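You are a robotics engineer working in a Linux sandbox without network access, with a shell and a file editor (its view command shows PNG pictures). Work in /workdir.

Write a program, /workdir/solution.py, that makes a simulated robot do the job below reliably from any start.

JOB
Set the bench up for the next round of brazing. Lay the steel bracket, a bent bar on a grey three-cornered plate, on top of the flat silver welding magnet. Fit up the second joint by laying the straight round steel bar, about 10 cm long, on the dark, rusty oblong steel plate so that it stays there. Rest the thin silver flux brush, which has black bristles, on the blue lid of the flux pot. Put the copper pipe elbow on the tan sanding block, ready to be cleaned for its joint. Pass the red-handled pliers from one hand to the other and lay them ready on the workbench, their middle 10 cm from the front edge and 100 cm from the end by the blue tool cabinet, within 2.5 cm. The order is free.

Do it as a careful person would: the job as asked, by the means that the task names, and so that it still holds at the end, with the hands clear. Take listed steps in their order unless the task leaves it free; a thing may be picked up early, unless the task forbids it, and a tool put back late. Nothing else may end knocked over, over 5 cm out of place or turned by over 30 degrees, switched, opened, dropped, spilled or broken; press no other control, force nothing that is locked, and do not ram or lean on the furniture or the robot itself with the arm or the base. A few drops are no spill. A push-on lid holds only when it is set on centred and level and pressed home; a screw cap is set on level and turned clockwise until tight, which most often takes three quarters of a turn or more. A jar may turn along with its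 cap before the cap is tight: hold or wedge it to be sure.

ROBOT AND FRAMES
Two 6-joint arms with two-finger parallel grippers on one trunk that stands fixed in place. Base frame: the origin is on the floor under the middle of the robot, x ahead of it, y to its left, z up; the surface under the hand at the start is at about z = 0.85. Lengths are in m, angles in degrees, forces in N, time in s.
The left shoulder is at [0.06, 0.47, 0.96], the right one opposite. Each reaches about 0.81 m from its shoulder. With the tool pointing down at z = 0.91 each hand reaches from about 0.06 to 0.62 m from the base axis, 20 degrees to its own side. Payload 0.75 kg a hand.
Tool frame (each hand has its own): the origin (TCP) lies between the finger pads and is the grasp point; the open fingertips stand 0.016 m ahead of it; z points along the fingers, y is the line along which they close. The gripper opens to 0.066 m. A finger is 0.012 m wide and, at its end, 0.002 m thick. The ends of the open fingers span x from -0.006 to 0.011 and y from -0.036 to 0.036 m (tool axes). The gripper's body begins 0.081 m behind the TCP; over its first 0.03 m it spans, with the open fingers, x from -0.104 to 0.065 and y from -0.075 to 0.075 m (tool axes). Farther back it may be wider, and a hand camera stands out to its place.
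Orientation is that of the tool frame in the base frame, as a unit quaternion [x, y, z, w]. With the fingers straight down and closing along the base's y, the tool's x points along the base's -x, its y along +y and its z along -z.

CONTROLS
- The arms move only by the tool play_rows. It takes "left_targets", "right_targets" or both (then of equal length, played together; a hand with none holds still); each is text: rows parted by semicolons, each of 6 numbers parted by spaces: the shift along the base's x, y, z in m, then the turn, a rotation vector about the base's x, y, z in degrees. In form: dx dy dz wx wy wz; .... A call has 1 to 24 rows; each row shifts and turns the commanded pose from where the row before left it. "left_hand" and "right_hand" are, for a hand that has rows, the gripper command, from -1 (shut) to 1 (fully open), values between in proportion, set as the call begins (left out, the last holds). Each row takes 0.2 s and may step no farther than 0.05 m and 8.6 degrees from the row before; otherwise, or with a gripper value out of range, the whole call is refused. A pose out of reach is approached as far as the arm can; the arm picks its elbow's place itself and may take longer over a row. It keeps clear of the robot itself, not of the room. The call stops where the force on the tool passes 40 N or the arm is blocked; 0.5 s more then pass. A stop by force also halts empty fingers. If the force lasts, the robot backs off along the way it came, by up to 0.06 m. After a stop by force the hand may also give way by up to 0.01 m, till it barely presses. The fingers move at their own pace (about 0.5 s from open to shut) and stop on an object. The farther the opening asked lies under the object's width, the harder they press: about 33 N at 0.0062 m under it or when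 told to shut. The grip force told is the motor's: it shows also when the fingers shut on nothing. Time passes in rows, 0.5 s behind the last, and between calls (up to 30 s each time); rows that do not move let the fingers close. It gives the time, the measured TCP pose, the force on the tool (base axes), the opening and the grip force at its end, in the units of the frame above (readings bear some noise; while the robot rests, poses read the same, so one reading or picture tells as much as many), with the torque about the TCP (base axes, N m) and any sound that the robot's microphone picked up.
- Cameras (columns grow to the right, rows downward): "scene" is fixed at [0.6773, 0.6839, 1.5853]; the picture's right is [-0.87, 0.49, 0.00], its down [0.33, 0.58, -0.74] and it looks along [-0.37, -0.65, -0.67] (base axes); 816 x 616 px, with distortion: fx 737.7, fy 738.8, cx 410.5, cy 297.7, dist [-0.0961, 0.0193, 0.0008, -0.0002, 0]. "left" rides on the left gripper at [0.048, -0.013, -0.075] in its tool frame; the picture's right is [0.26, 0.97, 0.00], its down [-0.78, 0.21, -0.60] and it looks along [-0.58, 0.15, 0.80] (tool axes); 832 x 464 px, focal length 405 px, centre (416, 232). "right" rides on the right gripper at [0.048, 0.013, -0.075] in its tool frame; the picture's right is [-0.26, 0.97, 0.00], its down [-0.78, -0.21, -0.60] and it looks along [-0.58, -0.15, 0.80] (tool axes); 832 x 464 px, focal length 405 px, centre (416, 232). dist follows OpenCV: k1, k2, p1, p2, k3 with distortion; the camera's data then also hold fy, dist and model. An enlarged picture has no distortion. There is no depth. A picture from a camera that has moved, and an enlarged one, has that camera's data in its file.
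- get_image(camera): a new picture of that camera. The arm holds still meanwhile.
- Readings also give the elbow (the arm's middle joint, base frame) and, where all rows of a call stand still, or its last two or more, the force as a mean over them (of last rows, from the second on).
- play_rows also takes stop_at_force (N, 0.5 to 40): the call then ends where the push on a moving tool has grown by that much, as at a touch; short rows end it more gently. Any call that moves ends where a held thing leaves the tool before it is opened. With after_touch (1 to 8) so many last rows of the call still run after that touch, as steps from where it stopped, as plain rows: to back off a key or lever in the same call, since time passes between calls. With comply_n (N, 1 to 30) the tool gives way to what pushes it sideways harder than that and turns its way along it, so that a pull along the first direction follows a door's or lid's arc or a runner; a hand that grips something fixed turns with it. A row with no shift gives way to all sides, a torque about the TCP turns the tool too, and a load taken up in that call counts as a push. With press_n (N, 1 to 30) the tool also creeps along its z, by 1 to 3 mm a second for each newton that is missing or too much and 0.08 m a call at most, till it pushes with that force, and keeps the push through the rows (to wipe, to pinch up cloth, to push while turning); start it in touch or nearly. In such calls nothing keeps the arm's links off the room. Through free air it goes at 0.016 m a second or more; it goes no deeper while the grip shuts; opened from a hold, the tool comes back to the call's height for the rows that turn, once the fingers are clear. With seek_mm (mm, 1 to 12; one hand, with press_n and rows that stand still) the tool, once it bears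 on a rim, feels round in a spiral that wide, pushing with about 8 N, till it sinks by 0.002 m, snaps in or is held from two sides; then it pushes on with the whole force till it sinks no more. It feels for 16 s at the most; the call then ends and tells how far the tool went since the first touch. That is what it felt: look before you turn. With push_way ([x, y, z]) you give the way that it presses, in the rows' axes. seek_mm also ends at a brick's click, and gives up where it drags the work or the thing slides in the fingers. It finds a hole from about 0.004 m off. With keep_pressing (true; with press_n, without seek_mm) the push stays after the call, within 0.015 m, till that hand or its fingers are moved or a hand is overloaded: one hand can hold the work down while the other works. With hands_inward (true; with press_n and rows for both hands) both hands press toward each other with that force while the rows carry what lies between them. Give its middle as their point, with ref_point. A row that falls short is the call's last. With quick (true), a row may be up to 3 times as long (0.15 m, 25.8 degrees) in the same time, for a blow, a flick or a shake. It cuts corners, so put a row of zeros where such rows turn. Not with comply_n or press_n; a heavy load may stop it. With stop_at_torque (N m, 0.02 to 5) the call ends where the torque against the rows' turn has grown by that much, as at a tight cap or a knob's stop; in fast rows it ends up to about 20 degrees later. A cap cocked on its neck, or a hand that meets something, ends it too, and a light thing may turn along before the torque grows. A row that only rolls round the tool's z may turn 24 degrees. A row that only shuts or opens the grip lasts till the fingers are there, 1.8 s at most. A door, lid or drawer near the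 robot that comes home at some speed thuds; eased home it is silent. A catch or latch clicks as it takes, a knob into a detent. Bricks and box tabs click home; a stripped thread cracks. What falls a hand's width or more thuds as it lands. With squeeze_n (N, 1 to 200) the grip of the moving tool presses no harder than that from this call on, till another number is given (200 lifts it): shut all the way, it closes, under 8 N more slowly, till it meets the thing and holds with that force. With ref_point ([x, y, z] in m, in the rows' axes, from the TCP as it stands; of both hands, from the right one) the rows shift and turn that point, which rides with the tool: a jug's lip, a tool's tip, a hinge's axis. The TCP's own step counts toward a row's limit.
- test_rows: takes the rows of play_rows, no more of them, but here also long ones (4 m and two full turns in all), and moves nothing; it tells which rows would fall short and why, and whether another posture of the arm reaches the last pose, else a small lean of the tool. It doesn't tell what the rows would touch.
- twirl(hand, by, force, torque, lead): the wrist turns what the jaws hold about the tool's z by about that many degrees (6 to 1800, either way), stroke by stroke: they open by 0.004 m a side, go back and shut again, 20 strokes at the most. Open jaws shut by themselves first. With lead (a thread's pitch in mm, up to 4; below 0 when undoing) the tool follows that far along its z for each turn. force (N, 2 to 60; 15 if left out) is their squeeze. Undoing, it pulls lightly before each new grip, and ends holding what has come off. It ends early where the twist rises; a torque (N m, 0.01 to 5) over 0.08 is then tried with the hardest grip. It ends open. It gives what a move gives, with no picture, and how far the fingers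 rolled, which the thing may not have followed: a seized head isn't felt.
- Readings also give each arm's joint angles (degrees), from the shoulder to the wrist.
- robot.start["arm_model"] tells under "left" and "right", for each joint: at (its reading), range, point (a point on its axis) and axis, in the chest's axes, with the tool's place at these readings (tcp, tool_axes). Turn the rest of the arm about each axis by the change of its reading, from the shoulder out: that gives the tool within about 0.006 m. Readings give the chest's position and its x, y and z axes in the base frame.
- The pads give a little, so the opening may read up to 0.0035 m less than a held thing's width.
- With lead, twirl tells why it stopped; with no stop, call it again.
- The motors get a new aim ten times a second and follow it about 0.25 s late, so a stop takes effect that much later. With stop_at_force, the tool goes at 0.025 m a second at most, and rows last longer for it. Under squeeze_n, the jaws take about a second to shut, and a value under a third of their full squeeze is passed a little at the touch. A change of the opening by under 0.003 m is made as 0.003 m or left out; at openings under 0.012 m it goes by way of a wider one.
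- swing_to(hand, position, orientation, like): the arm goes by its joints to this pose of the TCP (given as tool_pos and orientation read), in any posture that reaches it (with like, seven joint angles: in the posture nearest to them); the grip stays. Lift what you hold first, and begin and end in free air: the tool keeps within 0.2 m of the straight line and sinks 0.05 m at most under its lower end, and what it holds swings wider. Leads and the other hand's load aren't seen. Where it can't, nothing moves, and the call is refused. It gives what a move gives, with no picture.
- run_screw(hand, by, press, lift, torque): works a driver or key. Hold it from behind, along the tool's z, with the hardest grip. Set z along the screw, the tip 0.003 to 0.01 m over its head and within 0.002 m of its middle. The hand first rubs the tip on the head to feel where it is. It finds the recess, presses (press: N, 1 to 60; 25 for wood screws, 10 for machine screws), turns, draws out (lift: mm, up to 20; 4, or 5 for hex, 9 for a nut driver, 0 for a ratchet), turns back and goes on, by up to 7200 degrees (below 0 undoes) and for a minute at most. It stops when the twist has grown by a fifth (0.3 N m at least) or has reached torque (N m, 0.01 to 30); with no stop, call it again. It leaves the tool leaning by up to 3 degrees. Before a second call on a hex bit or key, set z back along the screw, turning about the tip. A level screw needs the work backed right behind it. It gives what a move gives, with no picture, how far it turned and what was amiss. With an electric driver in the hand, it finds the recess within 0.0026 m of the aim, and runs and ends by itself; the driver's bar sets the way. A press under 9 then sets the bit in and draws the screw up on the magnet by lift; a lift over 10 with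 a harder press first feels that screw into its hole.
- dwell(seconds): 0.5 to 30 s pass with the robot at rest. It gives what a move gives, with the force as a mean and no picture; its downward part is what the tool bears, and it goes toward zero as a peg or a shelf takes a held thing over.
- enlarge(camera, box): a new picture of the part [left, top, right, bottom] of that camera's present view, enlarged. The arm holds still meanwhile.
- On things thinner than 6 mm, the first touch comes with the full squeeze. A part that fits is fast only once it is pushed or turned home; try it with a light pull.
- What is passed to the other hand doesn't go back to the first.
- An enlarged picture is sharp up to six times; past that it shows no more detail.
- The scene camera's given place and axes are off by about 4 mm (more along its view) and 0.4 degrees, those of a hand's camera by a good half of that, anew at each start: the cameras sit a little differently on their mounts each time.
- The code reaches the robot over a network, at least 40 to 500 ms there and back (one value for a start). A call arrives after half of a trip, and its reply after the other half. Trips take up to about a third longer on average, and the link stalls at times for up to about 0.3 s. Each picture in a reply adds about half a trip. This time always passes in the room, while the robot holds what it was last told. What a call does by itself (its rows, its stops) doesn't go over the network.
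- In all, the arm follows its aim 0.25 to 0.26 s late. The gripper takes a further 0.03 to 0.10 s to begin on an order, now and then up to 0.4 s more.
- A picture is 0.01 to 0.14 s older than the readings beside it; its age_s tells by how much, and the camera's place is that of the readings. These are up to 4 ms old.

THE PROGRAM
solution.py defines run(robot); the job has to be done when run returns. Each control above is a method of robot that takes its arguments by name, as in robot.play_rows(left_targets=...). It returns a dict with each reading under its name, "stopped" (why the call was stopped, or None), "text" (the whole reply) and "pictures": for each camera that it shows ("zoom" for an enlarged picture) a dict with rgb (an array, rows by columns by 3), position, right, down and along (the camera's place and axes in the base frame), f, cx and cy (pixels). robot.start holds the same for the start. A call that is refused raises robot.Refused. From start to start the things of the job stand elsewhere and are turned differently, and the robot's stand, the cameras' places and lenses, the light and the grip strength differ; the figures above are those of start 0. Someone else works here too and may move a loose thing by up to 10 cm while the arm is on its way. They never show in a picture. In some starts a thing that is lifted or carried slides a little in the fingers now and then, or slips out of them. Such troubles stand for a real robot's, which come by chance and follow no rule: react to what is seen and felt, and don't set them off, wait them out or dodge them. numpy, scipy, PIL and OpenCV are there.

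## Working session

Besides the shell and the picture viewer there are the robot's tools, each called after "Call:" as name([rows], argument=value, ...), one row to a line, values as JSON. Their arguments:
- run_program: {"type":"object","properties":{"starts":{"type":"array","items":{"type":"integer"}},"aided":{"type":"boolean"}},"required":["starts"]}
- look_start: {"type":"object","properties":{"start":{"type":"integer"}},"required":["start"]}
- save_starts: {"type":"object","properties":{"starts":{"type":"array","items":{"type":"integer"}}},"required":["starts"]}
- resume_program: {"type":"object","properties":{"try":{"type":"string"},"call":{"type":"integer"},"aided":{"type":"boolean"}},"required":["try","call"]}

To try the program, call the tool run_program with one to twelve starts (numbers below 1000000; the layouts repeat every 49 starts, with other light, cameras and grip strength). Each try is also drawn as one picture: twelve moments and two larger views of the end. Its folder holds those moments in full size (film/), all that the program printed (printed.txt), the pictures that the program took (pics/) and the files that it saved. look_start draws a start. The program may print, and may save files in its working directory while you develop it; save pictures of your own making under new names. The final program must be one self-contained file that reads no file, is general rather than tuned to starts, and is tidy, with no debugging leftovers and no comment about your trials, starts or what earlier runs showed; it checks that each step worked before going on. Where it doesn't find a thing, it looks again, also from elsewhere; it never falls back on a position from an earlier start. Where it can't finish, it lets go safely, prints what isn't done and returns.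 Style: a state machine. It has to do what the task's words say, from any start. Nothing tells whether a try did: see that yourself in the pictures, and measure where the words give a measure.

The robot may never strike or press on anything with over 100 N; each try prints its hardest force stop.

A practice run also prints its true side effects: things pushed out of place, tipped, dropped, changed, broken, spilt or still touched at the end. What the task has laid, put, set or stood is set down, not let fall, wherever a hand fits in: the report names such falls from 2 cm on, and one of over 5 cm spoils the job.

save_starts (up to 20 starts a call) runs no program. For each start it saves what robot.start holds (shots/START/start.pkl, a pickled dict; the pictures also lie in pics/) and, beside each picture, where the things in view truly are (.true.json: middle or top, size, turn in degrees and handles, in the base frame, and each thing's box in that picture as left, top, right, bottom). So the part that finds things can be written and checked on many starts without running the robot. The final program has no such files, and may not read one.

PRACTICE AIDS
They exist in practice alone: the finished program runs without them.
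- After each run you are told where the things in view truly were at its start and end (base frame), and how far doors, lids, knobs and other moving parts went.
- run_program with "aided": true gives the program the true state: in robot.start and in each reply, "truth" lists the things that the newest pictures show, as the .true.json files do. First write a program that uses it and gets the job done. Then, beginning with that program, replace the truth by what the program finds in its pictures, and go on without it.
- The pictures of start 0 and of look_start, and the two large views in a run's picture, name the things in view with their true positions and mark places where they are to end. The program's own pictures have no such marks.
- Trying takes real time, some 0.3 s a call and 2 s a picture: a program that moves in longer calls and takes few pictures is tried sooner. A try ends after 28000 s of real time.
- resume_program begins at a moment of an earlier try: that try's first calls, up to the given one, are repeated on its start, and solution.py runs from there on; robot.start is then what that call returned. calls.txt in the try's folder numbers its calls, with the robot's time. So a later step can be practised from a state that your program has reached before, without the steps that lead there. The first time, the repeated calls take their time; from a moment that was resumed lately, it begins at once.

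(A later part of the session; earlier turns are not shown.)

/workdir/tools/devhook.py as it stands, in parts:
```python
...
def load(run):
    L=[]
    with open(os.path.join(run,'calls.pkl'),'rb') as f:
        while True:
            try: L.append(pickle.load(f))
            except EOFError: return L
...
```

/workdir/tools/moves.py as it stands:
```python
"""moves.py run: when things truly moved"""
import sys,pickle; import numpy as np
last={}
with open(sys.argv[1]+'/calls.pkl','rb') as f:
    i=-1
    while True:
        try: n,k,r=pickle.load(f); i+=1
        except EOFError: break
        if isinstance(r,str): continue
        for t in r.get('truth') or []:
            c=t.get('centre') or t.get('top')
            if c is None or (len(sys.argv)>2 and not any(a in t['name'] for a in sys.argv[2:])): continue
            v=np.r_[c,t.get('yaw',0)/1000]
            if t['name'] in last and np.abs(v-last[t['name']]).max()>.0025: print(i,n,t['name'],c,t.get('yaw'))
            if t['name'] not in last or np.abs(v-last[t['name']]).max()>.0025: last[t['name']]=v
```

```bash
cd /workdir/tools && python3 touches.py 022; python3 - <<'E'
import pickle,numpy as np
T=pickle.load(open('/tmp/touches.pkl','rb'))
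print(len(T))
for t in T:
    f=t['seq'][-1][1]
    if f<9 or abs(t['fell'])>2.5:
        print(t['run'][4:],t['n'],t['st'][:4],t['thing'][:6],'r%.2f'%t['reach'],'fell %.1f'%t['fell'],' '.join('%.1f/%.0f'%s for s in t['seq']))
print(max(t['seq'][-1][1] for t in T))
E
cd ..; grep -v "reg doubt\|learn\|again\|search" runs/022_start57/log.txt | grep -B14 -A42 MISHAP; grep -v "reg doubt\|learn" runs/022_start58/log.txt | grep -B12 -A12 MISHAP; python3 tools/moves.py runs/022_start57;  python3 tools/moves.py runs/022_start58
```

```text
102
start50 205 set_ pliers r0.66 fell 4.0 13.3/-7 21.8/-11 11.2/3 6.5/4 5.1/4 3.5/4 3.4/6 3.6/6 3.6/7
start51 52 set_ bracke r0.61 fell 0.0 8.7/5 4.7/5 4.0/6 3.8/8 3.8/8
start51 225 set_ pliers r0.66 fell 1.0 9.0/2 6.1/4 2.9/4 2.8/5 2.7/6 2.6/8
start53 208 set_ pliers r0.65 fell 1.0 8.8/4 5.6/4 4.9/6 4.9/6 4.7/9
start54 54 set_ bracke r0.54 fell 3.0 19.4/-1 9.5/6 4.0/6 1.6/5 -0.3/7 -0.9/7 -1.2/11 -1.3/12 -2.3/13
start54 138 set_ copper r0.58 fell 1.0 9.3/5 5.0/6 2.4/6 0.7/5 0.3/7 0.1/9 0.1/8
start54 212 set_ pliers r0.65 fell 3.0 19.3/1 9.1/4 3.6/4 3.1/7 3.1/7 3.1/7 2.9/10
start55 89 set_ copper r0.69 fell 1.0 7.0/4 6.3/5 1.7/4 1.3/4 1.2/5 1.1/5 1.0/6
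start55 184 set_ bracke r0.70 fell 0.0 8.5/5 3.9/6 2.9/6 2.8/6 2.5/8 2.5/8
start56 202 set_ pliers r0.66 fell 4.0 9.7/3 3.6/5 3.6/6 3.5/9 3.5/9
start57 53 set_ bracke r0.63 fell 0.0 19.2/-2 9.6/4 3.7/5 1.3/5 0.6/5 0.2/8 0.1/7 -0.3/8
start57 132 set_ copper r0.64 fell 1.0 7.9/6 4.4/6 1.8/6 0.8/6 0.6/7 0.7/8 0.5/9
start57 206 set_ pliers r0.61 fell 3.0 8.8/4 5.4/4 4.0/4 3.8/8 3.8/8 3.7/10
start57 315 set_ flux b r0.54 fell 7.0 18.8/-2 9.4/6 5.2/6 3.5/6 1.2/6 1.0/8 0.9/9 0.7/10
start60 191 set_ pliers r0.65 fell 4.0 20.3/5 9.3/5 5.7/10 5.7/9 5.7/9 5.9/11
start62 190 set_ pliers r0.61 fell 0.0 9.2/4 3.3/3 2.3/4 2.0/6 2.0/7 1.9/8
18.1
238| == deliver t=385 cpu=85
242|  follow flux pot moved 0.6 (479.3 94.8 0.0 y-9)
242| == set_down t=389 cpu=86
250|  touch l off -0.3 -1.3 1.1 / -0.9 0.1 0.4 F [12.6, -8.5, 16.4] calls 8
253| == inspect t=404 cpu=86
258|  follow flux pot moved 1.1 (479.3 93.8 0.0 y-9)
258|  follow flux brush moved 268.9 (476.0 116.0 49.0 y91)
258| == survey t=411 cpu=88
259| == choose t=411 cpu=89
259| plan flux brush 6.0 l g2 t42 l0 o26 > None (479.3 95.8 49.0 y91)
259| == approach t=411 cpu=93
262|  follow flux brush moved 2.0 (476.9 115.0 49.0 y92)
262| == pick t=422 cpu=94
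265|  follow flux brush moved 5.6 (476.5 120.2 49.0 y91)
278| !! MISHAP the left hand has met no surface
278| == recover t=441 cpu=94
280| == survey t=445 cpu=94
283| == choose t=449 cpu=95
283| plan flux brush 4.5 l g2 t42 l0 o26 > None (479.3 95.8 49.0 y91)
283| == approach t=449 cpu=98
286|  follow flux brush moved 5.6 (476.8 114.9 49.0 y92)
286| == pick t=457 cpu=99
289|  follow flux brush moved 3.3 (476.8 112.1 49.0 y91)
300|  touch l off 1.2 -0.2 -4.8 / -0.9 -0.4 0.2 F [-2.9, 0.8, 11.0] calls 11
302|  grip l 0 -> 5.7 32.9
303| == deliver t=478 cpu=99
306|  follow flux pot moved 4.6 (476.7 90.2 0.0 y-9)
306| == set_down t=480 cpu=100
315|  touch l off -0.1 -1.2 0.7 / -0.7 -0.8 0.4 F [3.3, 0.1, 10.3] calls 9
318| == inspect t=495 cpu=100
323|  follow flux pot moved 2.3 (474.7 91.1 0.0 y-9)
323|  follow flux brush moved 2.9 (474.1 91.4 49.0 y91)
323| == survey t=502 cpu=101
324| == choose t=502 cpu=102
324| == finish t=502 cpu=102
19| front 0.254
19| == choose t=37 cpu=44
19| plan bracket 4.4 r g0 t24 l0 o24 > None (489.4 -191.3 21.0 y-70)
19| == approach t=37 cpu=45
23|   again bracket c0.66 s0.89 d0.9
23|   search bracket c0.66 s0.89 m0.32 (324.5 -191.4 0.0 y-61)
23|   again bracket c0.66 s0.89 d0.9
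23|  follow bracket moved 1.3 (324.5 -191.4 0.0 y-61)
23| == pick t=76 cpu=46
26|   again bracket c0.09 s0.40 d0.0
26|   search bracket c0.52 s0.20 m0.04 (199.5 -190.7 0.0 y17)
26|   again bracket c0.09 s0.40 d0.0
26| !! MISHAP the bracket is not where it was
26| == recover t=80 cpu=47
28| == survey t=86 cpu=47
37|   search bracket c0.66 s1.00 m0.36 (330.4 -252.1 0.0 y-83)
37| == choose t=89 cpu=53
37| plan bracket 4.4 r g0 t12 l0 o24 > None (487.1 -190.3 21.0 y-90)
37| == approach t=89 cpu=53
40|   again bracket c0.66 s0.92 d1.0
40|   search bracket c0.66 s0.92 m0.34 (330.9 -252.8 0.0 y-84)
40|   again bracket c0.66 s0.92 d1.0
40|  follow bracket moved 2.7 (330.9 -252.8 0.0 y-84)
40| == pick t=102 cpu=55
43|   again bracket c0.70 s0.43 d3.4
38 play_rows brazed steel bracket [0.258, -0.072, 0.855] -68.0
39 play_rows brazed steel bracket [0.257, -0.073, 0.935] -69.0
40 play_rows brazed steel bracket [0.257, -0.075, 0.984] -69.0
41 play_rows brazed steel bracket [0.524, -0.065, 0.989] -105.0
42 play_rows brazed steel bracket [0.524, -0.062, 0.964] -105.0
45 play_rows brazed steel bracket [0.52, -0.061, 0.898] -105.0
46 play_rows brazed steel bracket [0.526, -0.065, 0.895] -105.0
47 play_rows brazed steel bracket [0.524, -0.063, 0.886] -105.0
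48 play_rows brazed steel bracket [0.523, -0.063, 0.88] -105.0
49 play_rows brazed steel bracket [0.522, -0.063, 0.877] -105.0
65 play_rows steel strip [0.714, 0.385, 0.915] -85.0
65 play_rows steel strip [0.716, 0.29, 0.915] -96.0
66 get_image steel strip [0.714, 0.385, 0.915] -85.0
66 get_image steel strip [0.716, 0.29, 0.915] -96.0
67 play_rows steel strip [0.714, 0.385, 0.915] -85.0
67 play_rows steel strip [0.716, 0.29, 0.915] -96.0
79 play_rows round steel bar [0.267, 0.311, 0.887] 82.0
80 play_rows round steel bar [0.266, 0.311, 0.921] 82.0
81 play_rows round steel bar [0.45, 0.291, 0.925] 50.0
81 play_rows steel strip [0.714, 0.385, 0.915] -85.0
81 play_rows fire brick [0.739, 0.34, 0.882] -86.0
82 play_rows round steel bar [0.45, 0.29, 0.891] 49.0
82 play_rows steel strip [0.716, 0.29, 0.915] -96.0
82 play_rows steel strip [0.714, 0.385, 0.915] -85.0
83 get_image steel strip [0.716, 0.29, 0.915] -96.0
83 get_image steel strip [0.714, 0.385, 0.915] -85.0
84 enlarge steel strip [0.716, 0.29, 0.915] -96.0
84 enlarge steel strip [0.714, 0.385, 0.915] -85.0
85 play_rows round steel bar [0.45, 0.29, 0.875] 50.0
85 play_rows steel strip [0.716, 0.29, 0.915] -96.0
85 play_rows steel strip [0.714, 0.385, 0.915] -85.0
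86 play_rows round steel bar [0.45, 0.292, 0.865] 50.0
86 play_rows steel strip [0.716, 0.29, 0.915] -96.0
86 play_rows steel strip [0.714, 0.385, 0.915] -85.0
87 play_rows round steel bar [0.449, 0.292, 0.858] 50.0
87 play_rows steel strip [0.716, 0.29, 0.915] -96.0
87 play_rows steel strip [0.714, 0.385, 0.915] -85.0
88 play_rows steel strip [0.716, 0.29, 0.915] -96.0
88 play_rows steel strip [0.714, 0.385, 0.915] -85.0
89 play_rows steel strip [0.716, 0.29, 0.915] -96.0
89 play_rows steel strip [0.714, 0.385, 0.915] -85.0
90 play_rows steel strip [0.716, 0.29, 0.915] -96.0
90 play_rows steel strip [0.714, 0.385, 0.915] -85.0
91 play_rows round steel bar [0.452, 0.291, 0.856] 50.0
91 play_rows steel strip [0.716, 0.29, 0.915] -96.0
91 play_rows steel strip [0.714, 0.385, 0.915] -85.0
92 play_rows steel strip [0.716, 0.29, 0.915] -96.0
92 play_rows steel strip [0.714, 0.385, 0.915] -85.0
93 play_rows steel strip [0.716, 0.29, 0.915] -96.0
93 play_rows steel strip [0.714, 0.385, 0.915] -85.0
94 play_rows steel strip [0.716, 0.29, 0.915] -96.0
94 play_rows steel strip [0.714, 0.385, 0.915] -85.0
95 play_rows steel strip [0.716, 0.29, 0.915] -96.0
95 play_rows steel strip [0.714, 0.385, 0.915] -85.0
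96 get_image steel strip [0.716, 0.29, 0.915] -96.0
96 get_image steel strip [0.714, 0.385, 0.915] -85.0
102 play_rows steel strip [0.716, 0.29, 0.915] -96.0
102 play_rows steel strip [0.714, 0.385, 0.915] -85.0
103 get_image steel strip [0.716, 0.29, 0.915] -96.0
103 get_image steel strip [0.714, 0.385, 0.915] -85.0
104 play_rows steel strip [0.716, 0.29, 0.915] -96.0
104 play_rows steel strip [0.714, 0.385, 0.915] -85.0
105 play_rows steel strip [0.716, 0.29, 0.915] -96.0
105 play_rows steel strip [0.714, 0.385, 0.915] -85.0
106 play_rows steel strip [0.716, 0.29, 0.915] -96.0
106 play_rows steel strip [0.714, 0.385, 0.915] -85.0
107 get_image steel strip [0.716, 0.29, 0.915] -96.0
107 get_image steel strip [0.714, 0.385, 0.915] -85.0
108 play_rows steel strip [0.716, 0.29, 0.915] -96.0
108 play_rows steel strip [0.714, 0.385, 0.915] -85.0
109 play_rows steel strip [0.716, 0.29, 0.915] -96.0
109 play_rows steel strip [0.714, 0.385, 0.915] -85.0
110 play_rows steel strip [0.716, 0.29, 0.915] -96.0
110 play_rows steel strip [0.714, 0.385, 0.915] -85.0
111 play_rows steel strip [0.716, 0.29, 0.915] -96.0
111 play_rows steel strip [0.714, 0.385, 0.915] -85.0
112 play_rows steel strip [0.716, 0.29, 0.915] -96.0
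112 play_rows steel strip [0.714, 0.385, 0.915] -85.0
113 play_rows steel strip [0.716, 0.29, 0.915] -96.0
113 play_rows steel strip [0.714, 0.385, 0.915] -85.0
114 play_rows steel strip [0.716, 0.29, 0.915] -96.0
114 play_rows steel strip [0.714, 0.385, 0.915] -85.0
115 play_rows steel strip [0.716, 0.29, 0.915] -96.0
115 play_rows steel strip [0.714, 0.385, 0.915] -85.0
116 play_rows steel strip [0.716, 0.29, 0.915] -96.0
116 play_rows steel strip [0.714, 0.385, 0.915] -85.0
117 play_rows steel strip [0.716, 0.29, 0.915] -96.0
117 play_rows steel strip [0.714, 0.385, 0.915] -85.0
118 play_rows steel strip [0.716, 0.29, 0.915] -96.0
118 play_rows steel strip [0.714, 0.385, 0.915] -85.0
119 play_rows copper elbow [0.625, 0.184, 0.895] 56.0
119 play_rows steel strip [0.716, 0.29, 0.915] -96.0
119 play_rows steel strip [0.714, 0.385, 0.915] -85.0
120 play_rows copper elbow [0.626, 0.185, 0.929] 57.0
120 play_rows steel strip [0.716, 0.29, 0.915] -96.0
120 play_rows steel strip [0.714, 0.385, 0.915] -85.0
121 play_rows copper elbow [0.609, 0.096, 0.928] 78.0
121 play_rows steel strip [0.716, 0.29, 0.915] -96.0
121 play_rows steel strip [0.714, 0.385, 0.915] -85.0
122 play_rows copper elbow [0.612, 0.099, 0.926] 78.0
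122 play_rows steel strip [0.716, 0.29, 0.915] -96.0
122 play_rows steel strip [0.714, 0.385, 0.915] -85.0
123 get_image steel strip [0.716, 0.29, 0.915] -96.0
123 get_image steel strip [0.714, 0.385, 0.915] -85.0
124 enlarge steel strip [0.716, 0.29, 0.915] -96.0
124 enlarge steel strip [0.714, 0.385, 0.915] -85.0
125 play_rows copper elbow [0.611, 0.099, 0.912] 78.0
125 play_rows steel strip [0.716, 0.29, 0.915] -96.0
125 play_rows steel strip [0.714, 0.385, 0.915] -85.0
126 play_rows copper elbow [0.611, 0.098, 0.899] 78.0
126 play_rows steel strip [0.716, 0.29, 0.915] -96.0
126 play_rows steel strip [0.714, 0.385, 0.915] -85.0
127 play_rows copper elbow [0.61, 0.098, 0.896] 78.0
127 play_rows steel strip [0.716, 0.29, 0.915] -96.0
127 play_rows steel strip [0.714, 0.385, 0.915] -85.0
128 play_rows steel strip [0.716, 0.29, 0.915] -96.0
128 play_rows steel strip [0.714, 0.385, 0.915] -85.0
129 play_rows copper elbow [0.61, 0.098, 0.893] 78.0
129 play_rows steel strip [0.716, 0.29, 0.915] -96.0
129 play_rows steel strip [0.714, 0.385, 0.915] -85.0
130 play_rows steel strip [0.716, 0.29, 0.915] -96.0
130 play_rows steel strip [0.714, 0.385, 0.915] -85.0
131 play_rows steel strip [0.716, 0.29, 0.915] -96.0
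131 play_rows steel strip [0.714, 0.385, 0.915] -85.0
132 play_rows steel strip [0.716, 0.29, 0.915] -96.0
132 play_rows steel strip [0.714, 0.385, 0.915] -85.0
133 play_rows copper elbow [0.613, 0.096, 0.894] 77.0
133 play_rows steel strip [0.716, 0.29, 0.915] -96.0
133 play_rows steel strip [0.714, 0.385, 0.915] -85.0
134 play_rows steel strip [0.716, 0.29, 0.915] -96.0
134 play_rows steel strip [0.714, 0.385, 0.915] -85.0
135 play_rows steel strip [0.716, 0.29, 0.915] -96.0
135 play_rows steel strip [0.714, 0.385, 0.915] -85.0
136 play_rows steel strip [0.716, 0.29, 0.915] -96.0
136 play_rows steel strip [0.714, 0.385, 0.915] -85.0
137 play_rows steel strip [0.716, 0.29, 0.915] -96.0
137 play_rows steel strip [0.714, 0.385, 0.915] -85.0
138 get_image steel strip [0.716, 0.29, 0.915] -96.0
138 get_image steel strip [0.714, 0.385, 0.915] -85.0
162 play_rows fire brick [0.88, -0.3, 0.882] -90.0
179 play_rows pliers [0.623, -0.196, 0.922] 0.0
180 play_rows pliers [0.624, -0.195, 1.002] 0.0
181 play_rows pliers [0.306, -0.008, 0.993] 40.0
182 play_rows pliers [0.302, -0.005, 0.898] 40.0
183 play_rows pliers [0.304, -0.007, 0.895] 40.0
191 play_rows pliers [0.305, -0.009, 0.892] 40.0
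193 play_rows pliers [0.304, -0.009, 0.889] 40.0
195 play_rows pliers [0.304, -0.007, 0.921] 40.0
196 play_rows pliers [0.305, -0.1, 0.929] 60.0
197 play_rows pliers [0.303, -0.099, 0.892] 61.0
200 play_rows pliers [0.303, -0.1, 0.875] 61.0
201 play_rows pliers [0.304, -0.099, 0.866] 60.0
202 play_rows pliers [0.305, -0.1, 0.863] 60.0
208 play_rows pliers [0.305, -0.101, 0.858] 60.0
238 play_rows flux brush [0.237, 0.098, 0.886] 61.0
239 play_rows flux brush [0.238, 0.098, 0.921] 60.0
240 play_rows flux brush [0.476, 0.127, 0.939] 91.0
240 play_rows steel strip [0.716, 0.29, 0.915] -96.0
240 play_rows fire brick [0.739, 0.34, 0.882] -86.0
240 play_rows steel strip [0.714, 0.385, 0.915] -85.0
241 get_image steel strip [0.716, 0.29, 0.915] -96.0
241 get_image steel strip [0.714, 0.385, 0.915] -85.0
242 enlarge steel strip [0.716, 0.29, 0.915] -96.0
242 enlarge steel strip [0.714, 0.385, 0.915] -85.0
243 play_rows flux brush [0.477, 0.128, 0.919] 91.0
243 play_rows steel strip [0.716, 0.29, 0.915] -96.0
243 play_rows steel strip [0.714, 0.385, 0.915] -85.0
244 play_rows steel strip [0.716, 0.29, 0.915] -96.0
244 play_rows steel strip [0.714, 0.385, 0.915] -85.0
245 play_rows flux brush [0.476, 0.125, 0.913] 91.0
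245 play_rows steel strip [0.716, 0.29, 0.915] -96.0
245 play_rows steel strip [0.714, 0.385, 0.915] -85.0
246 play_rows flux brush [0.476, 0.125, 0.908] 91.0
246 play_rows steel strip [0.716, 0.29, 0.915] -96.0
246 play_rows steel strip [0.714, 0.385, 0.915] -85.0
247 play_rows flux brush [0.476, 0.125, 0.905] 91.0
247 play_rows steel strip [0.716, 0.29, 0.915] -96.0
247 play_rows steel strip [0.714, 0.385, 0.915] -85.0
248 play_rows steel strip [0.716, 0.29, 0.915] -96.0
248 play_rows steel strip [0.714, 0.385, 0.915] -85.0
249 play_rows steel strip [0.716, 0.29, 0.915] -96.0
249 play_rows steel strip [0.714, 0.385, 0.915] -85.0
250 play_rows steel strip [0.716, 0.29, 0.915] -96.0
250 play_rows steel strip [0.714, 0.385, 0.915] -85.0
251 play_rows steel strip [0.716, 0.29, 0.915] -96.0
251 play_rows steel strip [0.714, 0.385, 0.915] -85.0
252 play_rows steel strip [0.716, 0.29, 0.915] -96.0
252 play_rows steel strip [0.714, 0.385, 0.915] -85.0
253 play_rows steel strip [0.716, 0.29, 0.915] -96.0
253 play_rows steel strip [0.714, 0.385, 0.915] -85.0
254 play_rows steel strip [0.716, 0.29, 0.915] -96.0
254 play_rows steel strip [0.714, 0.385, 0.915] -85.0
255 play_rows steel strip [0.716, 0.29, 0.915] -96.0
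255 play_rows steel strip [0.714, 0.385, 0.915] -85.0
256 get_image steel strip [0.716, 0.29, 0.915] -96.0
256 get_image steel strip [0.714, 0.385, 0.915] -85.0
261 play_rows steel strip [0.716, 0.29, 0.915] -96.0
261 play_rows steel strip [0.714, 0.385, 0.915] -85.0
262 get_image steel strip [0.716, 0.29, 0.915] -96.0
262 get_image steel strip [0.714, 0.385, 0.915] -85.0
263 play_rows steel strip [0.716, 0.29, 0.915] -96.0
263 play_rows steel strip [0.714, 0.385, 0.915] -85.0
264 play_rows steel strip [0.716, 0.29, 0.915] -96.0
264 play_rows steel strip [0.714, 0.385, 0.915] -85.0
265 get_image steel strip [0.716, 0.29, 0.915] -96.0
265 get_image steel strip [0.714, 0.385, 0.915] -85.0
266 play_rows steel strip [0.716, 0.29, 0.915] -96.0
266 play_rows steel strip [0.714, 0.385, 0.915] -85.0
267 play_rows steel strip [0.716, 0.29, 0.915] -96.0
< truncated lines 288-422 >
...ay_rows brazed steel bracket [0.33, -0.262, 0.937] -81.0
54 play_rows brazed steel bracket [0.331, -0.263, 0.986] -81.0
55 play_rows brazed steel bracket [0.487, -0.195, 0.99] -85.0
56 play_rows brazed steel bracket [0.491, -0.193, 0.96] -86.0
59 play_rows brazed steel bracket [0.486, -0.19, 0.896] -85.0
60 play_rows brazed steel bracket [0.489, -0.196, 0.895] -85.0
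61 play_rows brazed steel bracket [0.487, -0.192, 0.895] -85.0
62 play_rows brazed steel bracket [0.489, -0.193, 0.885] -86.0
63 play_rows brazed steel bracket [0.489, -0.193, 0.879] -86.0
65 play_rows brazed steel bracket [0.489, -0.193, 0.876] -86.0
79 play_rows steel strip [0.665, 0.255, 0.915] -85.0
80 get_image steel strip [0.667, 0.16, 0.915] -96.0
80 get_image steel strip [0.665, 0.255, 0.915] -85.0
81 play_rows steel strip [0.667, 0.16, 0.915] -96.0
81 play_rows steel strip [0.665, 0.255, 0.915] -85.0
82 play_rows steel strip [0.667, 0.16, 0.915] -96.0
82 play_rows steel strip [0.665, 0.255, 0.915] -85.0
83 get_image steel strip [0.667, 0.16, 0.915] -96.0
83 get_image steel strip [0.665, 0.255, 0.915] -85.0
84 play_rows steel strip [0.667, 0.16, 0.915] -96.0
84 play_rows steel strip [0.665, 0.255, 0.915] -85.0
85 play_rows steel strip [0.667, 0.16, 0.915] -96.0
85 play_rows steel strip [0.665, 0.255, 0.915] -85.0
86 play_rows steel strip [0.667, 0.16, 0.915] -96.0
86 play_rows steel strip [0.665, 0.255, 0.915] -85.0
87 play_rows steel strip [0.667, 0.16, 0.915] -96.0
87 play_rows steel strip [0.665, 0.255, 0.915] -85.0
88 play_rows steel strip [0.667, 0.16, 0.915] -96.0
88 play_rows steel strip [0.665, 0.255, 0.915] -85.0
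89 play_rows steel strip [0.667, 0.16, 0.915] -96.0
89 play_rows steel strip [0.665, 0.255, 0.915] -85.0
90 play_rows steel strip [0.667, 0.16, 0.915] -96.0
90 play_rows steel strip [0.665, 0.255, 0.915] -85.0
91 play_rows steel strip [0.667, 0.16, 0.915] -96.0
91 play_rows steel strip [0.665, 0.255, 0.915] -85.0
92 play_rows round steel bar [0.376, 0.198, 0.853] -1.0
92 play_rows steel strip [0.667, 0.16, 0.915] -96.0
92 play_rows steel strip [0.665, 0.255, 0.915] -85.0
93 play_rows round steel bar [0.376, 0.197, 0.889] 0.0
93 play_rows steel strip [0.667, 0.16, 0.915] -96.0
93 play_rows steel strip [0.665, 0.255, 0.915] -85.0
94 play_rows round steel bar [0.376, 0.197, 0.923] 1.0
94 play_rows steel strip [0.667, 0.16, 0.915] -96.0
94 play_rows steel strip [0.665, 0.255, 0.915] -85.0
95 play_rows round steel bar [0.404, 0.097, 0.924] -32.0
95 play_rows steel strip [0.667, 0.16, 0.915] -96.0
95 play_rows steel strip [0.665, 0.255, 0.915] -85.0
96 play_rows round steel bar [0.404, 0.098, 0.891] -32.0
96 play_rows steel strip [0.667, 0.16, 0.915] -96.0
96 play_rows steel strip [0.665, 0.255, 0.915] -85.0
97 get_image steel strip [0.667, 0.16, 0.915] -96.0
97 get_image steel strip [0.665, 0.255, 0.915] -85.0
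98 enlarge steel strip [0.667, 0.16, 0.915] -96.0
98 enlarge steel strip [0.665, 0.255, 0.915] -85.0
99 play_rows round steel bar [0.406, 0.098, 0.877] -32.0
99 play_rows steel strip [0.667, 0.16, 0.915] -96.0
99 play_rows steel strip [0.665, 0.255, 0.915] -85.0
100 play_rows round steel bar [0.406, 0.099, 0.866] -31.0
100 play_rows steel strip [0.667, 0.16, 0.915] -96.0
100 play_rows steel strip [0.665, 0.255, 0.915] -85.0
101 play_rows round steel bar [0.407, 0.098, 0.86] -31.0
101 play_rows steel strip [0.667, 0.16, 0.915] -96.0
101 play_rows steel strip [0.665, 0.255, 0.915] -85.0
102 play_rows steel strip [0.667, 0.16, 0.915] -96.0
102 play_rows steel strip [0.665, 0.255, 0.915] -85.0
103 play_rows round steel bar [0.406, 0.099, 0.857] -31.0
103 play_rows steel strip [0.667, 0.16, 0.915] -96.0
103 play_rows steel strip [0.665, 0.255, 0.915] -85.0
104 play_rows steel strip [0.667, 0.16, 0.915] -96.0
104 play_rows steel strip [0.665, 0.255, 0.915] -85.0
105 play_rows steel strip [0.667, 0.16, 0.915] -96.0
105 play_rows steel strip [0.665, 0.255, 0.915] -85.0
106 play_rows steel strip [0.667, 0.16, 0.915] -96.0
106 play_rows steel strip [0.665, 0.255, 0.915] -85.0
107 play_rows steel strip [0.667, 0.16, 0.915] -96.0
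107 play_rows steel strip [0.665, 0.255, 0.915] -85.0
108 play_rows steel strip [0.667, 0.16, 0.915] -96.0
108 play_rows steel strip [0.665, 0.255, 0.915] -85.0
109 play_rows steel strip [0.667, 0.16, 0.915] -96.0
109 play_rows steel strip [0.665, 0.255, 0.915] -85.0
110 play_rows steel strip [0.667, 0.16, 0.915] -96.0
110 play_rows steel strip [0.665, 0.255, 0.915] -85.0
111 play_rows steel strip [0.667, 0.16, 0.915] -96.0
111 play_rows steel strip [0.665, 0.255, 0.915] -85.0
112 get_image steel strip [0.667, 0.16, 0.915] -96.0
112 get_image steel strip [0.665, 0.255, 0.915] -85.0
117 play_rows steel strip [0.667, 0.16, 0.915] -96.0
117 play_rows steel strip [0.665, 0.255, 0.915] -85.0
118 get_image steel strip [0.667, 0.16, 0.915] -96.0
118 get_image steel strip [0.665, 0.255, 0.915] -85.0
119 play_rows steel strip [0.667, 0.16, 0.915] -96.0
119 play_rows steel strip [0.665, 0.255, 0.915] -85.0
120 play_rows steel strip [0.667, 0.16, 0.915] -96.0
120 play_rows steel strip [0.665, 0.255, 0.915] -85.0
121 play_rows steel strip [0.667, 0.16, 0.915] -96.0
121 play_rows steel strip [0.665, 0.255, 0.915] -85.0
122 get_image steel strip [0.667, 0.16, 0.915] -96.0
122 get_image steel strip [0.665, 0.255, 0.915] -85.0
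123 play_rows steel strip [0.667, 0.16, 0.915] -96.0
123 play_rows steel strip [0.665, 0.255, 0.915] -85.0
124 play_rows steel strip [0.667, 0.16, 0.915] -96.0
124 play_rows steel strip [0.665, 0.255, 0.915] -85.0
125 play_rows steel strip [0.667, 0.16, 0.915] -96.0
125 play_rows steel strip [0.665, 0.255, 0.915] -85.0
126 play_rows steel strip [0.667, 0.16, 0.915] -96.0
126 play_rows steel strip [0.665, 0.255, 0.915] -85.0
127 play_rows steel strip [0.667, 0.16, 0.915] -96.0
127 play_rows steel strip [0.665, 0.255, 0.915] -85.0
128 play_rows steel strip [0.667, 0.16, 0.915] -96.0
128 play_rows steel strip [0.665, 0.255, 0.915] -85.0
129 play_rows steel strip [0.667, 0.16, 0.915] -96.0
129 play_rows steel strip [0.665, 0.255, 0.915] -85.0
130 play_rows steel strip [0.667, 0.16, 0.915] -96.0
130 play_rows steel strip [0.665, 0.255, 0.915] -85.0
131 play_rows steel strip [0.667, 0.16, 0.915] -96.0
131 play_rows steel strip [0.665, 0.255, 0.915] -85.0
132 play_rows steel strip [0.667, 0.16, 0.915] -96.0
132 play_rows steel strip [0.665, 0.255, 0.915] -85.0
133 play_rows copper elbow [0.536, 0.118, 0.895] 42.0
133 play_rows steel strip [0.667, 0.16, 0.915] -96.0
133 play_rows steel strip [0.665, 0.255, 0.915] -85.0
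134 play_rows copper elbow [0.536, 0.118, 0.931] 42.0
134 play_rows steel strip [0.667, 0.16, 0.915] -96.0
134 play_rows steel strip [0.665, 0.255, 0.915] -85.0
135 play_rows copper elbow [0.528, -0.022, 0.931] 42.0
135 play_rows steel strip [0.667, 0.16, 0.915] -96.0
135 play_rows steel strip [0.665, 0.255, 0.915] -85.0
136 play_rows copper elbow [0.531, -0.022, 0.929] 42.0
136 play_rows steel strip [0.667, 0.16, 0.915] -96.0
136 play_rows steel strip [0.665, 0.255, 0.915] -85.0
137 get_image steel strip [0.667, 0.16, 0.915] -96.0
137 get_image steel strip [0.665, 0.255, 0.915] -85.0
138 enlarge steel strip [0.667, 0.16, 0.915] -96.0
138 enlarge steel strip [0.665, 0.255, 0.915] -85.0
139 play_rows copper elbow [0.532, -0.022, 0.913] 42.0
139 play_rows steel strip [0.667, 0.16, 0.915] -96.0
139 play_rows steel strip [0.665, 0.255, 0.915] -85.0
140 play_rows copper elbow [0.529, -0.023, 0.903] 42.0
140 play_rows steel strip [0.667, 0.16, 0.915] -96.0
140 play_rows steel strip [0.665, 0.255, 0.915] -85.0
141 play_rows copper elbow [0.529, -0.023, 0.898] 42.0
141 play_rows steel strip [0.667, 0.16, 0.915] -96.0
141 play_rows steel strip [0.665, 0.255, 0.915] -85.0
142 play_rows copper elbow [0.529, -0.023, 0.895] 42.0
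142 play_rows steel strip [0.667, 0.16, 0.915] -96.0
142 play_rows steel strip [0.665, 0.255, 0.915] -85.0
143 play_rows steel strip [0.667, 0.16, 0.915] -96.0
143 play_rows steel strip [0.665, 0.255, 0.915] -85.0
144 play_rows steel strip [0.667, 0.16, 0.915] -96.0
144 play_rows steel strip [0.665, 0.255, 0.915] -85.0
145 play_rows steel strip [0.667, 0.16, 0.915] -96.0
145 play_rows steel strip [0.665, 0.255, 0.915] -85.0
146 play_rows steel strip [0.667, 0.16, 0.915] -96.0
146 play_rows steel strip [0.665, 0.255, 0.915] -85.0
147 play_rows steel strip [0.667, 0.16, 0.915] -96.0
147 play_rows steel strip [0.665, 0.255, 0.915] -85.0
148 play_rows steel strip [0.667, 0.16, 0.915] -96.0
148 play_rows steel strip [0.665, 0.255, 0.915] -85.0
149 play_rows copper elbow [0.531, -0.026, 0.895] 42.0
149 play_rows steel strip [0.667, 0.16, 0.915] -96.0
149 play_rows steel strip [0.665, 0.255, 0.915] -85.0
150 play_rows copper elbow [0.532, -0.026, 0.892] 42.0
150 play_rows steel strip [0.667, 0.16, 0.915] -96.0
150 play_rows steel strip [0.665, 0.255, 0.915] -85.0
151 play_rows steel strip [0.667, 0.16, 0.915] -96.0
151 play_rows steel strip [0.665, 0.255, 0.915] -85.0
152 play_rows steel strip [0.667, 0.16, 0.915] -96.0
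152 play_rows steel strip [0.665, 0.255, 0.915] -85.0
153 play_rows steel strip [0.667, 0.16, 0.915] -96.0
153 play_rows steel strip [0.665, 0.255, 0.915] -85.0
154 play_rows steel strip [0.667, 0.16, 0.915] -96.0
154 play_rows steel strip [0.665, 0.255, 0.915] -85.0
155 get_image steel strip [0.667, 0.16, 0.915] -96.0
155 get_image steel strip [0.665, 0.255, 0.915] -85.0
159 play_rows steel strip [0.667, 0.16, 0.915] -96.0
159 play_rows steel strip [0.665, 0.255, 0.915] -85.0
160 play_rows steel strip [0.667, 0.16, 0.915] -96.0
160 play_rows steel strip [0.665, 0.255, 0.915] -85.0
161 get_image steel strip [0.667, 0.16, 0.915] -96.0
161 get_image steel strip [0.665, 0.255, 0.915] -85.0
162 swing_to steel strip [0.667, 0.16, 0.915] -96.0
162 swing_to steel strip [0.665, 0.255, 0.915] -85.0
163 play_rows steel strip [0.667, 0.16, 0.915] -96.0
163 play_rows steel strip [0.665, 0.255, 0.915] -85.0
164 play_rows steel strip [0.667, 0.16, 0.915] -96.0
165 play_rows steel strip [0.665, 0.255, 0.915] -85.0
165 play_rows steel strip [0.667, 0.16, 0.915] -96.0
166 get_image steel strip [0.665, 0.255, 0.915] -85.0
166 get_image steel strip [0.667, 0.16, 0.915] -96.0
167 play_rows steel strip [0.665, 0.255, 0.915] -85.0
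167 play_rows steel strip [0.667, 0.16, 0.915] -96.0
168 get_image steel strip [0.665, 0.255, 0.915] -85.0
168 get_image steel strip [0.667, 0.16, 0.915] -96.0
190 play_rows pliers [0.488, -0.477, 0.891] 0.0
191 play_rows pliers [0.488, -0.476, 0.927] 0.0
192 play_rows pliers [0.347, -0.205, 0.927] -61.0
193 play_rows pliers [0.346, -0.207, 0.902] -61.0
204 play_rows pliers [0.348, -0.206, 0.899] -61.0
208 play_rows pliers [0.35, -0.205, 0.916] -61.0
209 play_rows pliers [0.348, -0.207, 0.927] -61.0
212 play_rows pliers [0.351, -0.205, 0.878] -61.0
213 play_rows pliers [0.348, -0.205, 0.871] -61.0
214 play_rows pliers [0.348, -0.207, 0.863] -61.0
216 play_rows pliers [0.348, -0.209, 0.86] -61.0
221 play_rows pliers [0.351, -0.209, 0.86] -61.0
235 play_rows steel strip [0.665, 0.255, 0.915] -85.0
236 get_image steel strip [0.667, 0.16, 0.915] -96.0
236 get_image steel strip [0.665, 0.255, 0.915] -85.0
237 play_rows steel strip [0.667, 0.16, 0.915] -96.0
237 play_rows steel strip [0.665, 0.255, 0.915] -85.0
238 play_rows steel strip [0.667, 0.16, 0.915] -96.0
238 play_rows steel strip [0.665, 0.255, 0.915] -85.0
239 get_image steel strip [0.667, 0.16, 0.915] -96.0
239 get_image steel strip [0.665, 0.255, 0.915] -85.0
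240 play_rows steel strip [0.667, 0.16, 0.915] -96.0
240 play_rows steel strip [0.665, 0.255, 0.915] -85.0
241 play_rows steel strip [0.667, 0.16, 0.915] -96.0
241 play_rows steel strip [0.665, 0.255, 0.915] -85.0
242 play_rows steel strip [0.667, 0.16, 0.915] -96.0
242 play_rows steel strip [0.665, 0.255, 0.915] -85.0
243 play_rows steel strip [0.667, 0.16, 0.915] -96.0
243 play_rows steel strip [0.665, 0.255, 0.915] -85.0
244 play_rows steel strip [0.667, 0.16, 0.915] -96.0
244 play_rows steel strip [0.665, 0.255, 0.915] -85.0
245 play_rows steel strip [0.667, 0.16, 0.915] -96.0
245 play_rows steel strip [0.665, 0.255, 0.915] -85.0
246 play_rows steel strip [0.667, 0.16, 0.915] -96.0
246 play_rows steel strip [0.665, 0.255, 0.915] -85.0
247 play_rows steel strip [0.667, 0.16, 0.915] -96.0
247 play_rows steel strip [0.665, 0.255, 0.915] -85.0
248 play_rows steel strip [0.667, 0.16, 0.915] -96.0
248 play_rows steel strip [0.665, 0.255, 0.915] -85.0
249 play_rows steel strip [0.667, 0.16, 0.915] -96.0
249 play_rows steel strip [0.665, 0.255, 0.915] -85.0
250 play_rows flux brush [0.331, 0.003, 0.889] 97.0
250 play_rows steel strip [0.667, 0.16, 0.915] -96.0
250 play_rows steel strip [0.665, 0.255, 0.915] -85.0
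251 play_rows flux brush [0.332, 0.002, 0.92] 97.0
251 play_rows steel strip [0.667, 0.16, 0.915] -96.0
251 play_rows steel strip [0.665, 0.255, 0.915] -85.0
252 play_rows flux brush [0.431, -0.029, 0.938] 57.0
252 play_rows steel strip [0.667, 0.16, 0.915] -96.0
252 play_rows steel strip [0.665, 0.255, 0.915] -85.0
253 get_image steel strip [0.667, 0.16, 0.915] -96.0
253 get_image steel strip [0.665, 0.255, 0.915] -85.0
254 enlarge steel strip [0.667, 0.16, 0.915] -96.0
254 enlarge steel strip [0.665, 0.255, 0.915] -85.0
255 play_rows flux brush [0.433, -0.027, 0.921] 56.0
255 play_rows steel strip [0.667, 0.16, 0.915] -96.0
255 play_rows steel strip [0.665, 0.255, 0.915] -85.0
256 play_rows flux brush [0.431, -0.03, 0.906] 57.0
256 play_rows steel strip [0.667, 0.16, 0.915] -96.0
256 play_rows steel strip [0.665, 0.255, 0.915] -85.0
257 play_rows steel strip [0.667, 0.16, 0.915] -96.0
257 play_rows steel strip [0.665, 0.255, 0.915] -85.0
258 play_rows flux brush [0.431, -0.029, 0.903] 57.0
258 play_rows steel strip [0.667, 0.16, 0.915] -96.0
258 play_rows steel strip [0.665, 0.255, 0.915] -85.0
259 play_rows steel strip [0.667, 0.16, 0.915] -96.0
259 play_rows steel strip [0.665, 0.255, 0.915] -85.0
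260 play_rows steel strip [0.667, 0.16, 0.915] -96.0
260 play_rows steel strip [0.665, 0.255, 0.915] -85.0
261 play_rows steel strip [0.667, 0.16, 0.915] -96.0
261 play_rows steel strip [0.665, 0.255, 0.915] -85.0
262 play_rows flux brush [0.433, -0.027, 0.907] 57.0
262 play_rows steel strip [0.667, 0.16, 0.915] -96.0
262 play_rows steel strip [0.665, 0.255, 0.915] -85.0
263 play_rows flux brush [0.433, -0.027, 0.903] 57.0
263 play_rows steel strip [0.667, 0.16, 0.915] -96.0
263 play_rows steel strip [0.665, 0.255, 0.915] -85.0
264 play_rows steel strip [0.667, 0.16, 0.915] -96.0
264 play_rows steel strip [0.665, 0.255, 0.915] -85.0
265 play_rows steel strip [0.667, 0.16, 0.915] -96.0
265 play_rows steel strip [0.665, 0.255, 0.915] -85.0
266 play_rows steel strip [0.667, 0.16, 0.915] -96.0
266 play_rows steel strip [0.665, 0.255, 0.915] -85.0
267 play_rows steel strip [0.667, 0.16, 0.915] -96.0
267 play_rows steel strip [0.665, 0.255, 0.915] -85.0
268 get_image steel strip [0.667, 0.16, 0.915] -96.0
268 get_image steel strip [0.665, 0.255, 0.915] -85.0
```

```bash
cd /workdir && sed -i "s/for t in r.get('truth') or \[\]:/for t in [t for t in r.get('truth') or [] if t['name']!='steel strip']:/" tools/moves.py; cat tools/moves.py | head -20; grep -n "brush" runs/022_start57/log.txt | head -40; ls runs/022_start57/fit | grep brush
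```

```text
"""moves.py run: when things truly moved"""
import sys,pickle; import numpy as np
last={}
with open(sys.argv[1]+'/calls.pkl','rb') as f:
    i=-1
    while True:
        try: n,k,r=pickle.load(f); i+=1
        except EOFError: break
        if isinstance(r,str): continue
        for t in [t for t in r.get('truth') or [] if t['name']!='steel strip']:
            c=t.get('centre') or t.get('top')
            if c is None or (len(sys.argv)>2 and not any(a in t['name'] for a in sys.argv[2:])): continue
            v=np.r_[c,t.get('yaw',0)/1000]
            if t['name'] in last and np.abs(v-last[t['name']]).max()>.0025: print(i,n,t['name'],c,t.get('yaw'))
            if t['name'] not in last or np.abs(v-last[t['name']]).max()>.0025: last[t['name']]=v
11:13|   search flux brush c0.74 s1.00 m0.44 (236.6 88.9 0.0 y61)
29:21|   search flux brush c0.74 s1.00 m0.44 (236.6 88.9 0.0 y61)
67:62|   again flux brush c0.42 s1.00 d0.0
68:63|   again flux brush c0.74 s1.00 d0.0
104:99|   again flux brush c0.43 s1.00 d0.0
105:100|   again flux brush c0.74 s1.00 d0.0
142:141|   again flux brush c0.42 s1.00 d0.0
143:142|   again flux brush c0.74 s1.00 d0.0
200:216|   again flux brush c0.42 s1.00 d0.0
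201:217|   again flux brush c0.74 s1.00 d0.0
203:217| plan flux brush 0.5 l g0 t12 l0 o26 > None (479.1 96.3 49.0 y91)
207:220|   again flux brush c0.81 s0.88 d0.3
208:220|   search flux brush c0.76 s1.00 m0.46 (228.6 74.1 0.0 y-119)
209:220|   again flux brush c0.81 s0.88 d0.3
210:220|  follow flux brush moved 262.5 (228.6 74.1 0.0 y-119)
212:220| plan flux brush 0.5 l g0 t12 l0 o26 > None (479.1 92.3 49.0 y-89)
216:223|   again flux brush c0.74 s0.81 d0.6
217:223|   search flux brush c0.74 s1.00 m0.44 (222.4 63.1 0.0 y-119)
218:223|   again flux brush c0.74 s0.81 d0.6
219:223|  follow flux brush moved 12.7 (222.4 63.1 0.0 y-119)
221:223| plan flux brush 0.5 l g0 t12 l0 o26 > None (479.1 92.3 49.0 y-89)
225:226|   again flux brush c0.74 s0.81 d0.2
226:226|   search flux brush c0.70 s0.94 m0.38 (219.7 58.9 0.0 y-120)
227:226|   again flux brush c0.74 s0.81 d0.2
228:226|  follow flux brush moved 5.9 (219.7 58.9 0.0 y-120)
232:229|   again flux brush c0.73 s0.56 d9.2
233:229|  follow flux brush moved 9.6 (224.4 66.8 0.0 y-119)
250:258|   again flux brush c0.61 s1.00 d3.7
251:258|   again flux brush c0.61 s1.00 d3.7
252:258|   search flux brush c0.74 s1.00 m0.50 (476.0 116.0 49.0 y91)
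253:258|  follow flux brush moved 268.9 (476.0 116.0 49.0 y91)
256:259| plan flux brush 6.0 l g2 t42 l0 o26 > None (479.3 95.8 49.0 y91)
260:262|   again flux brush c0.75 s0.88 d1.3
261:262|   search flux brush c0.79 s0.19 m0.09 (485.2 77.0 0.0 y-84)
262:262|   again flux brush c0.75 s0.88 d1.3
263:262|   search flux brush c0.75 s0.88 m0.40 (476.9 115.0 49.0 y92)
264:262|  follow flux brush moved 2.0 (476.9 115.0 49.0 y92)
268:265|   again flux brush c0.82 s0.38 d5.2
269:265|  follow flux brush moved 5.6 (476.5 120.2 49.0 y91)
274:283| plan flux brush 4.5 l g2 t42 l0 o26 > None (479.3 95.8 49.0 y91)
220_032_brush.jpg
223_033_brush.jpg
226_034_brush.jpg
229_035_brush.jpg
258_040_brush.jpg
258_041_brush.jpg
262_042_brush.jpg
265_043_brush.jpg
286_044_brush.jpg
289_045_brush.jpg
323_050_brush.jpg
323_051_brush.jpg
```

```bash
cd /workdir && python3 - <<'E'
import cv2,glob,numpy as np
ims=[cv2.imread('runs/022_start57/fit/'+f) for f in ('220_032_brush.jpg','223_033_brush.jpg','226_034_brush.jpg','229_035_brush.jpg')]
cv2.imwrite('/tmp/a.png',np.vstack([np.hstack(ims[:2]),np.hstack(ims[2:])]))
E
```

```text
(no output)
```

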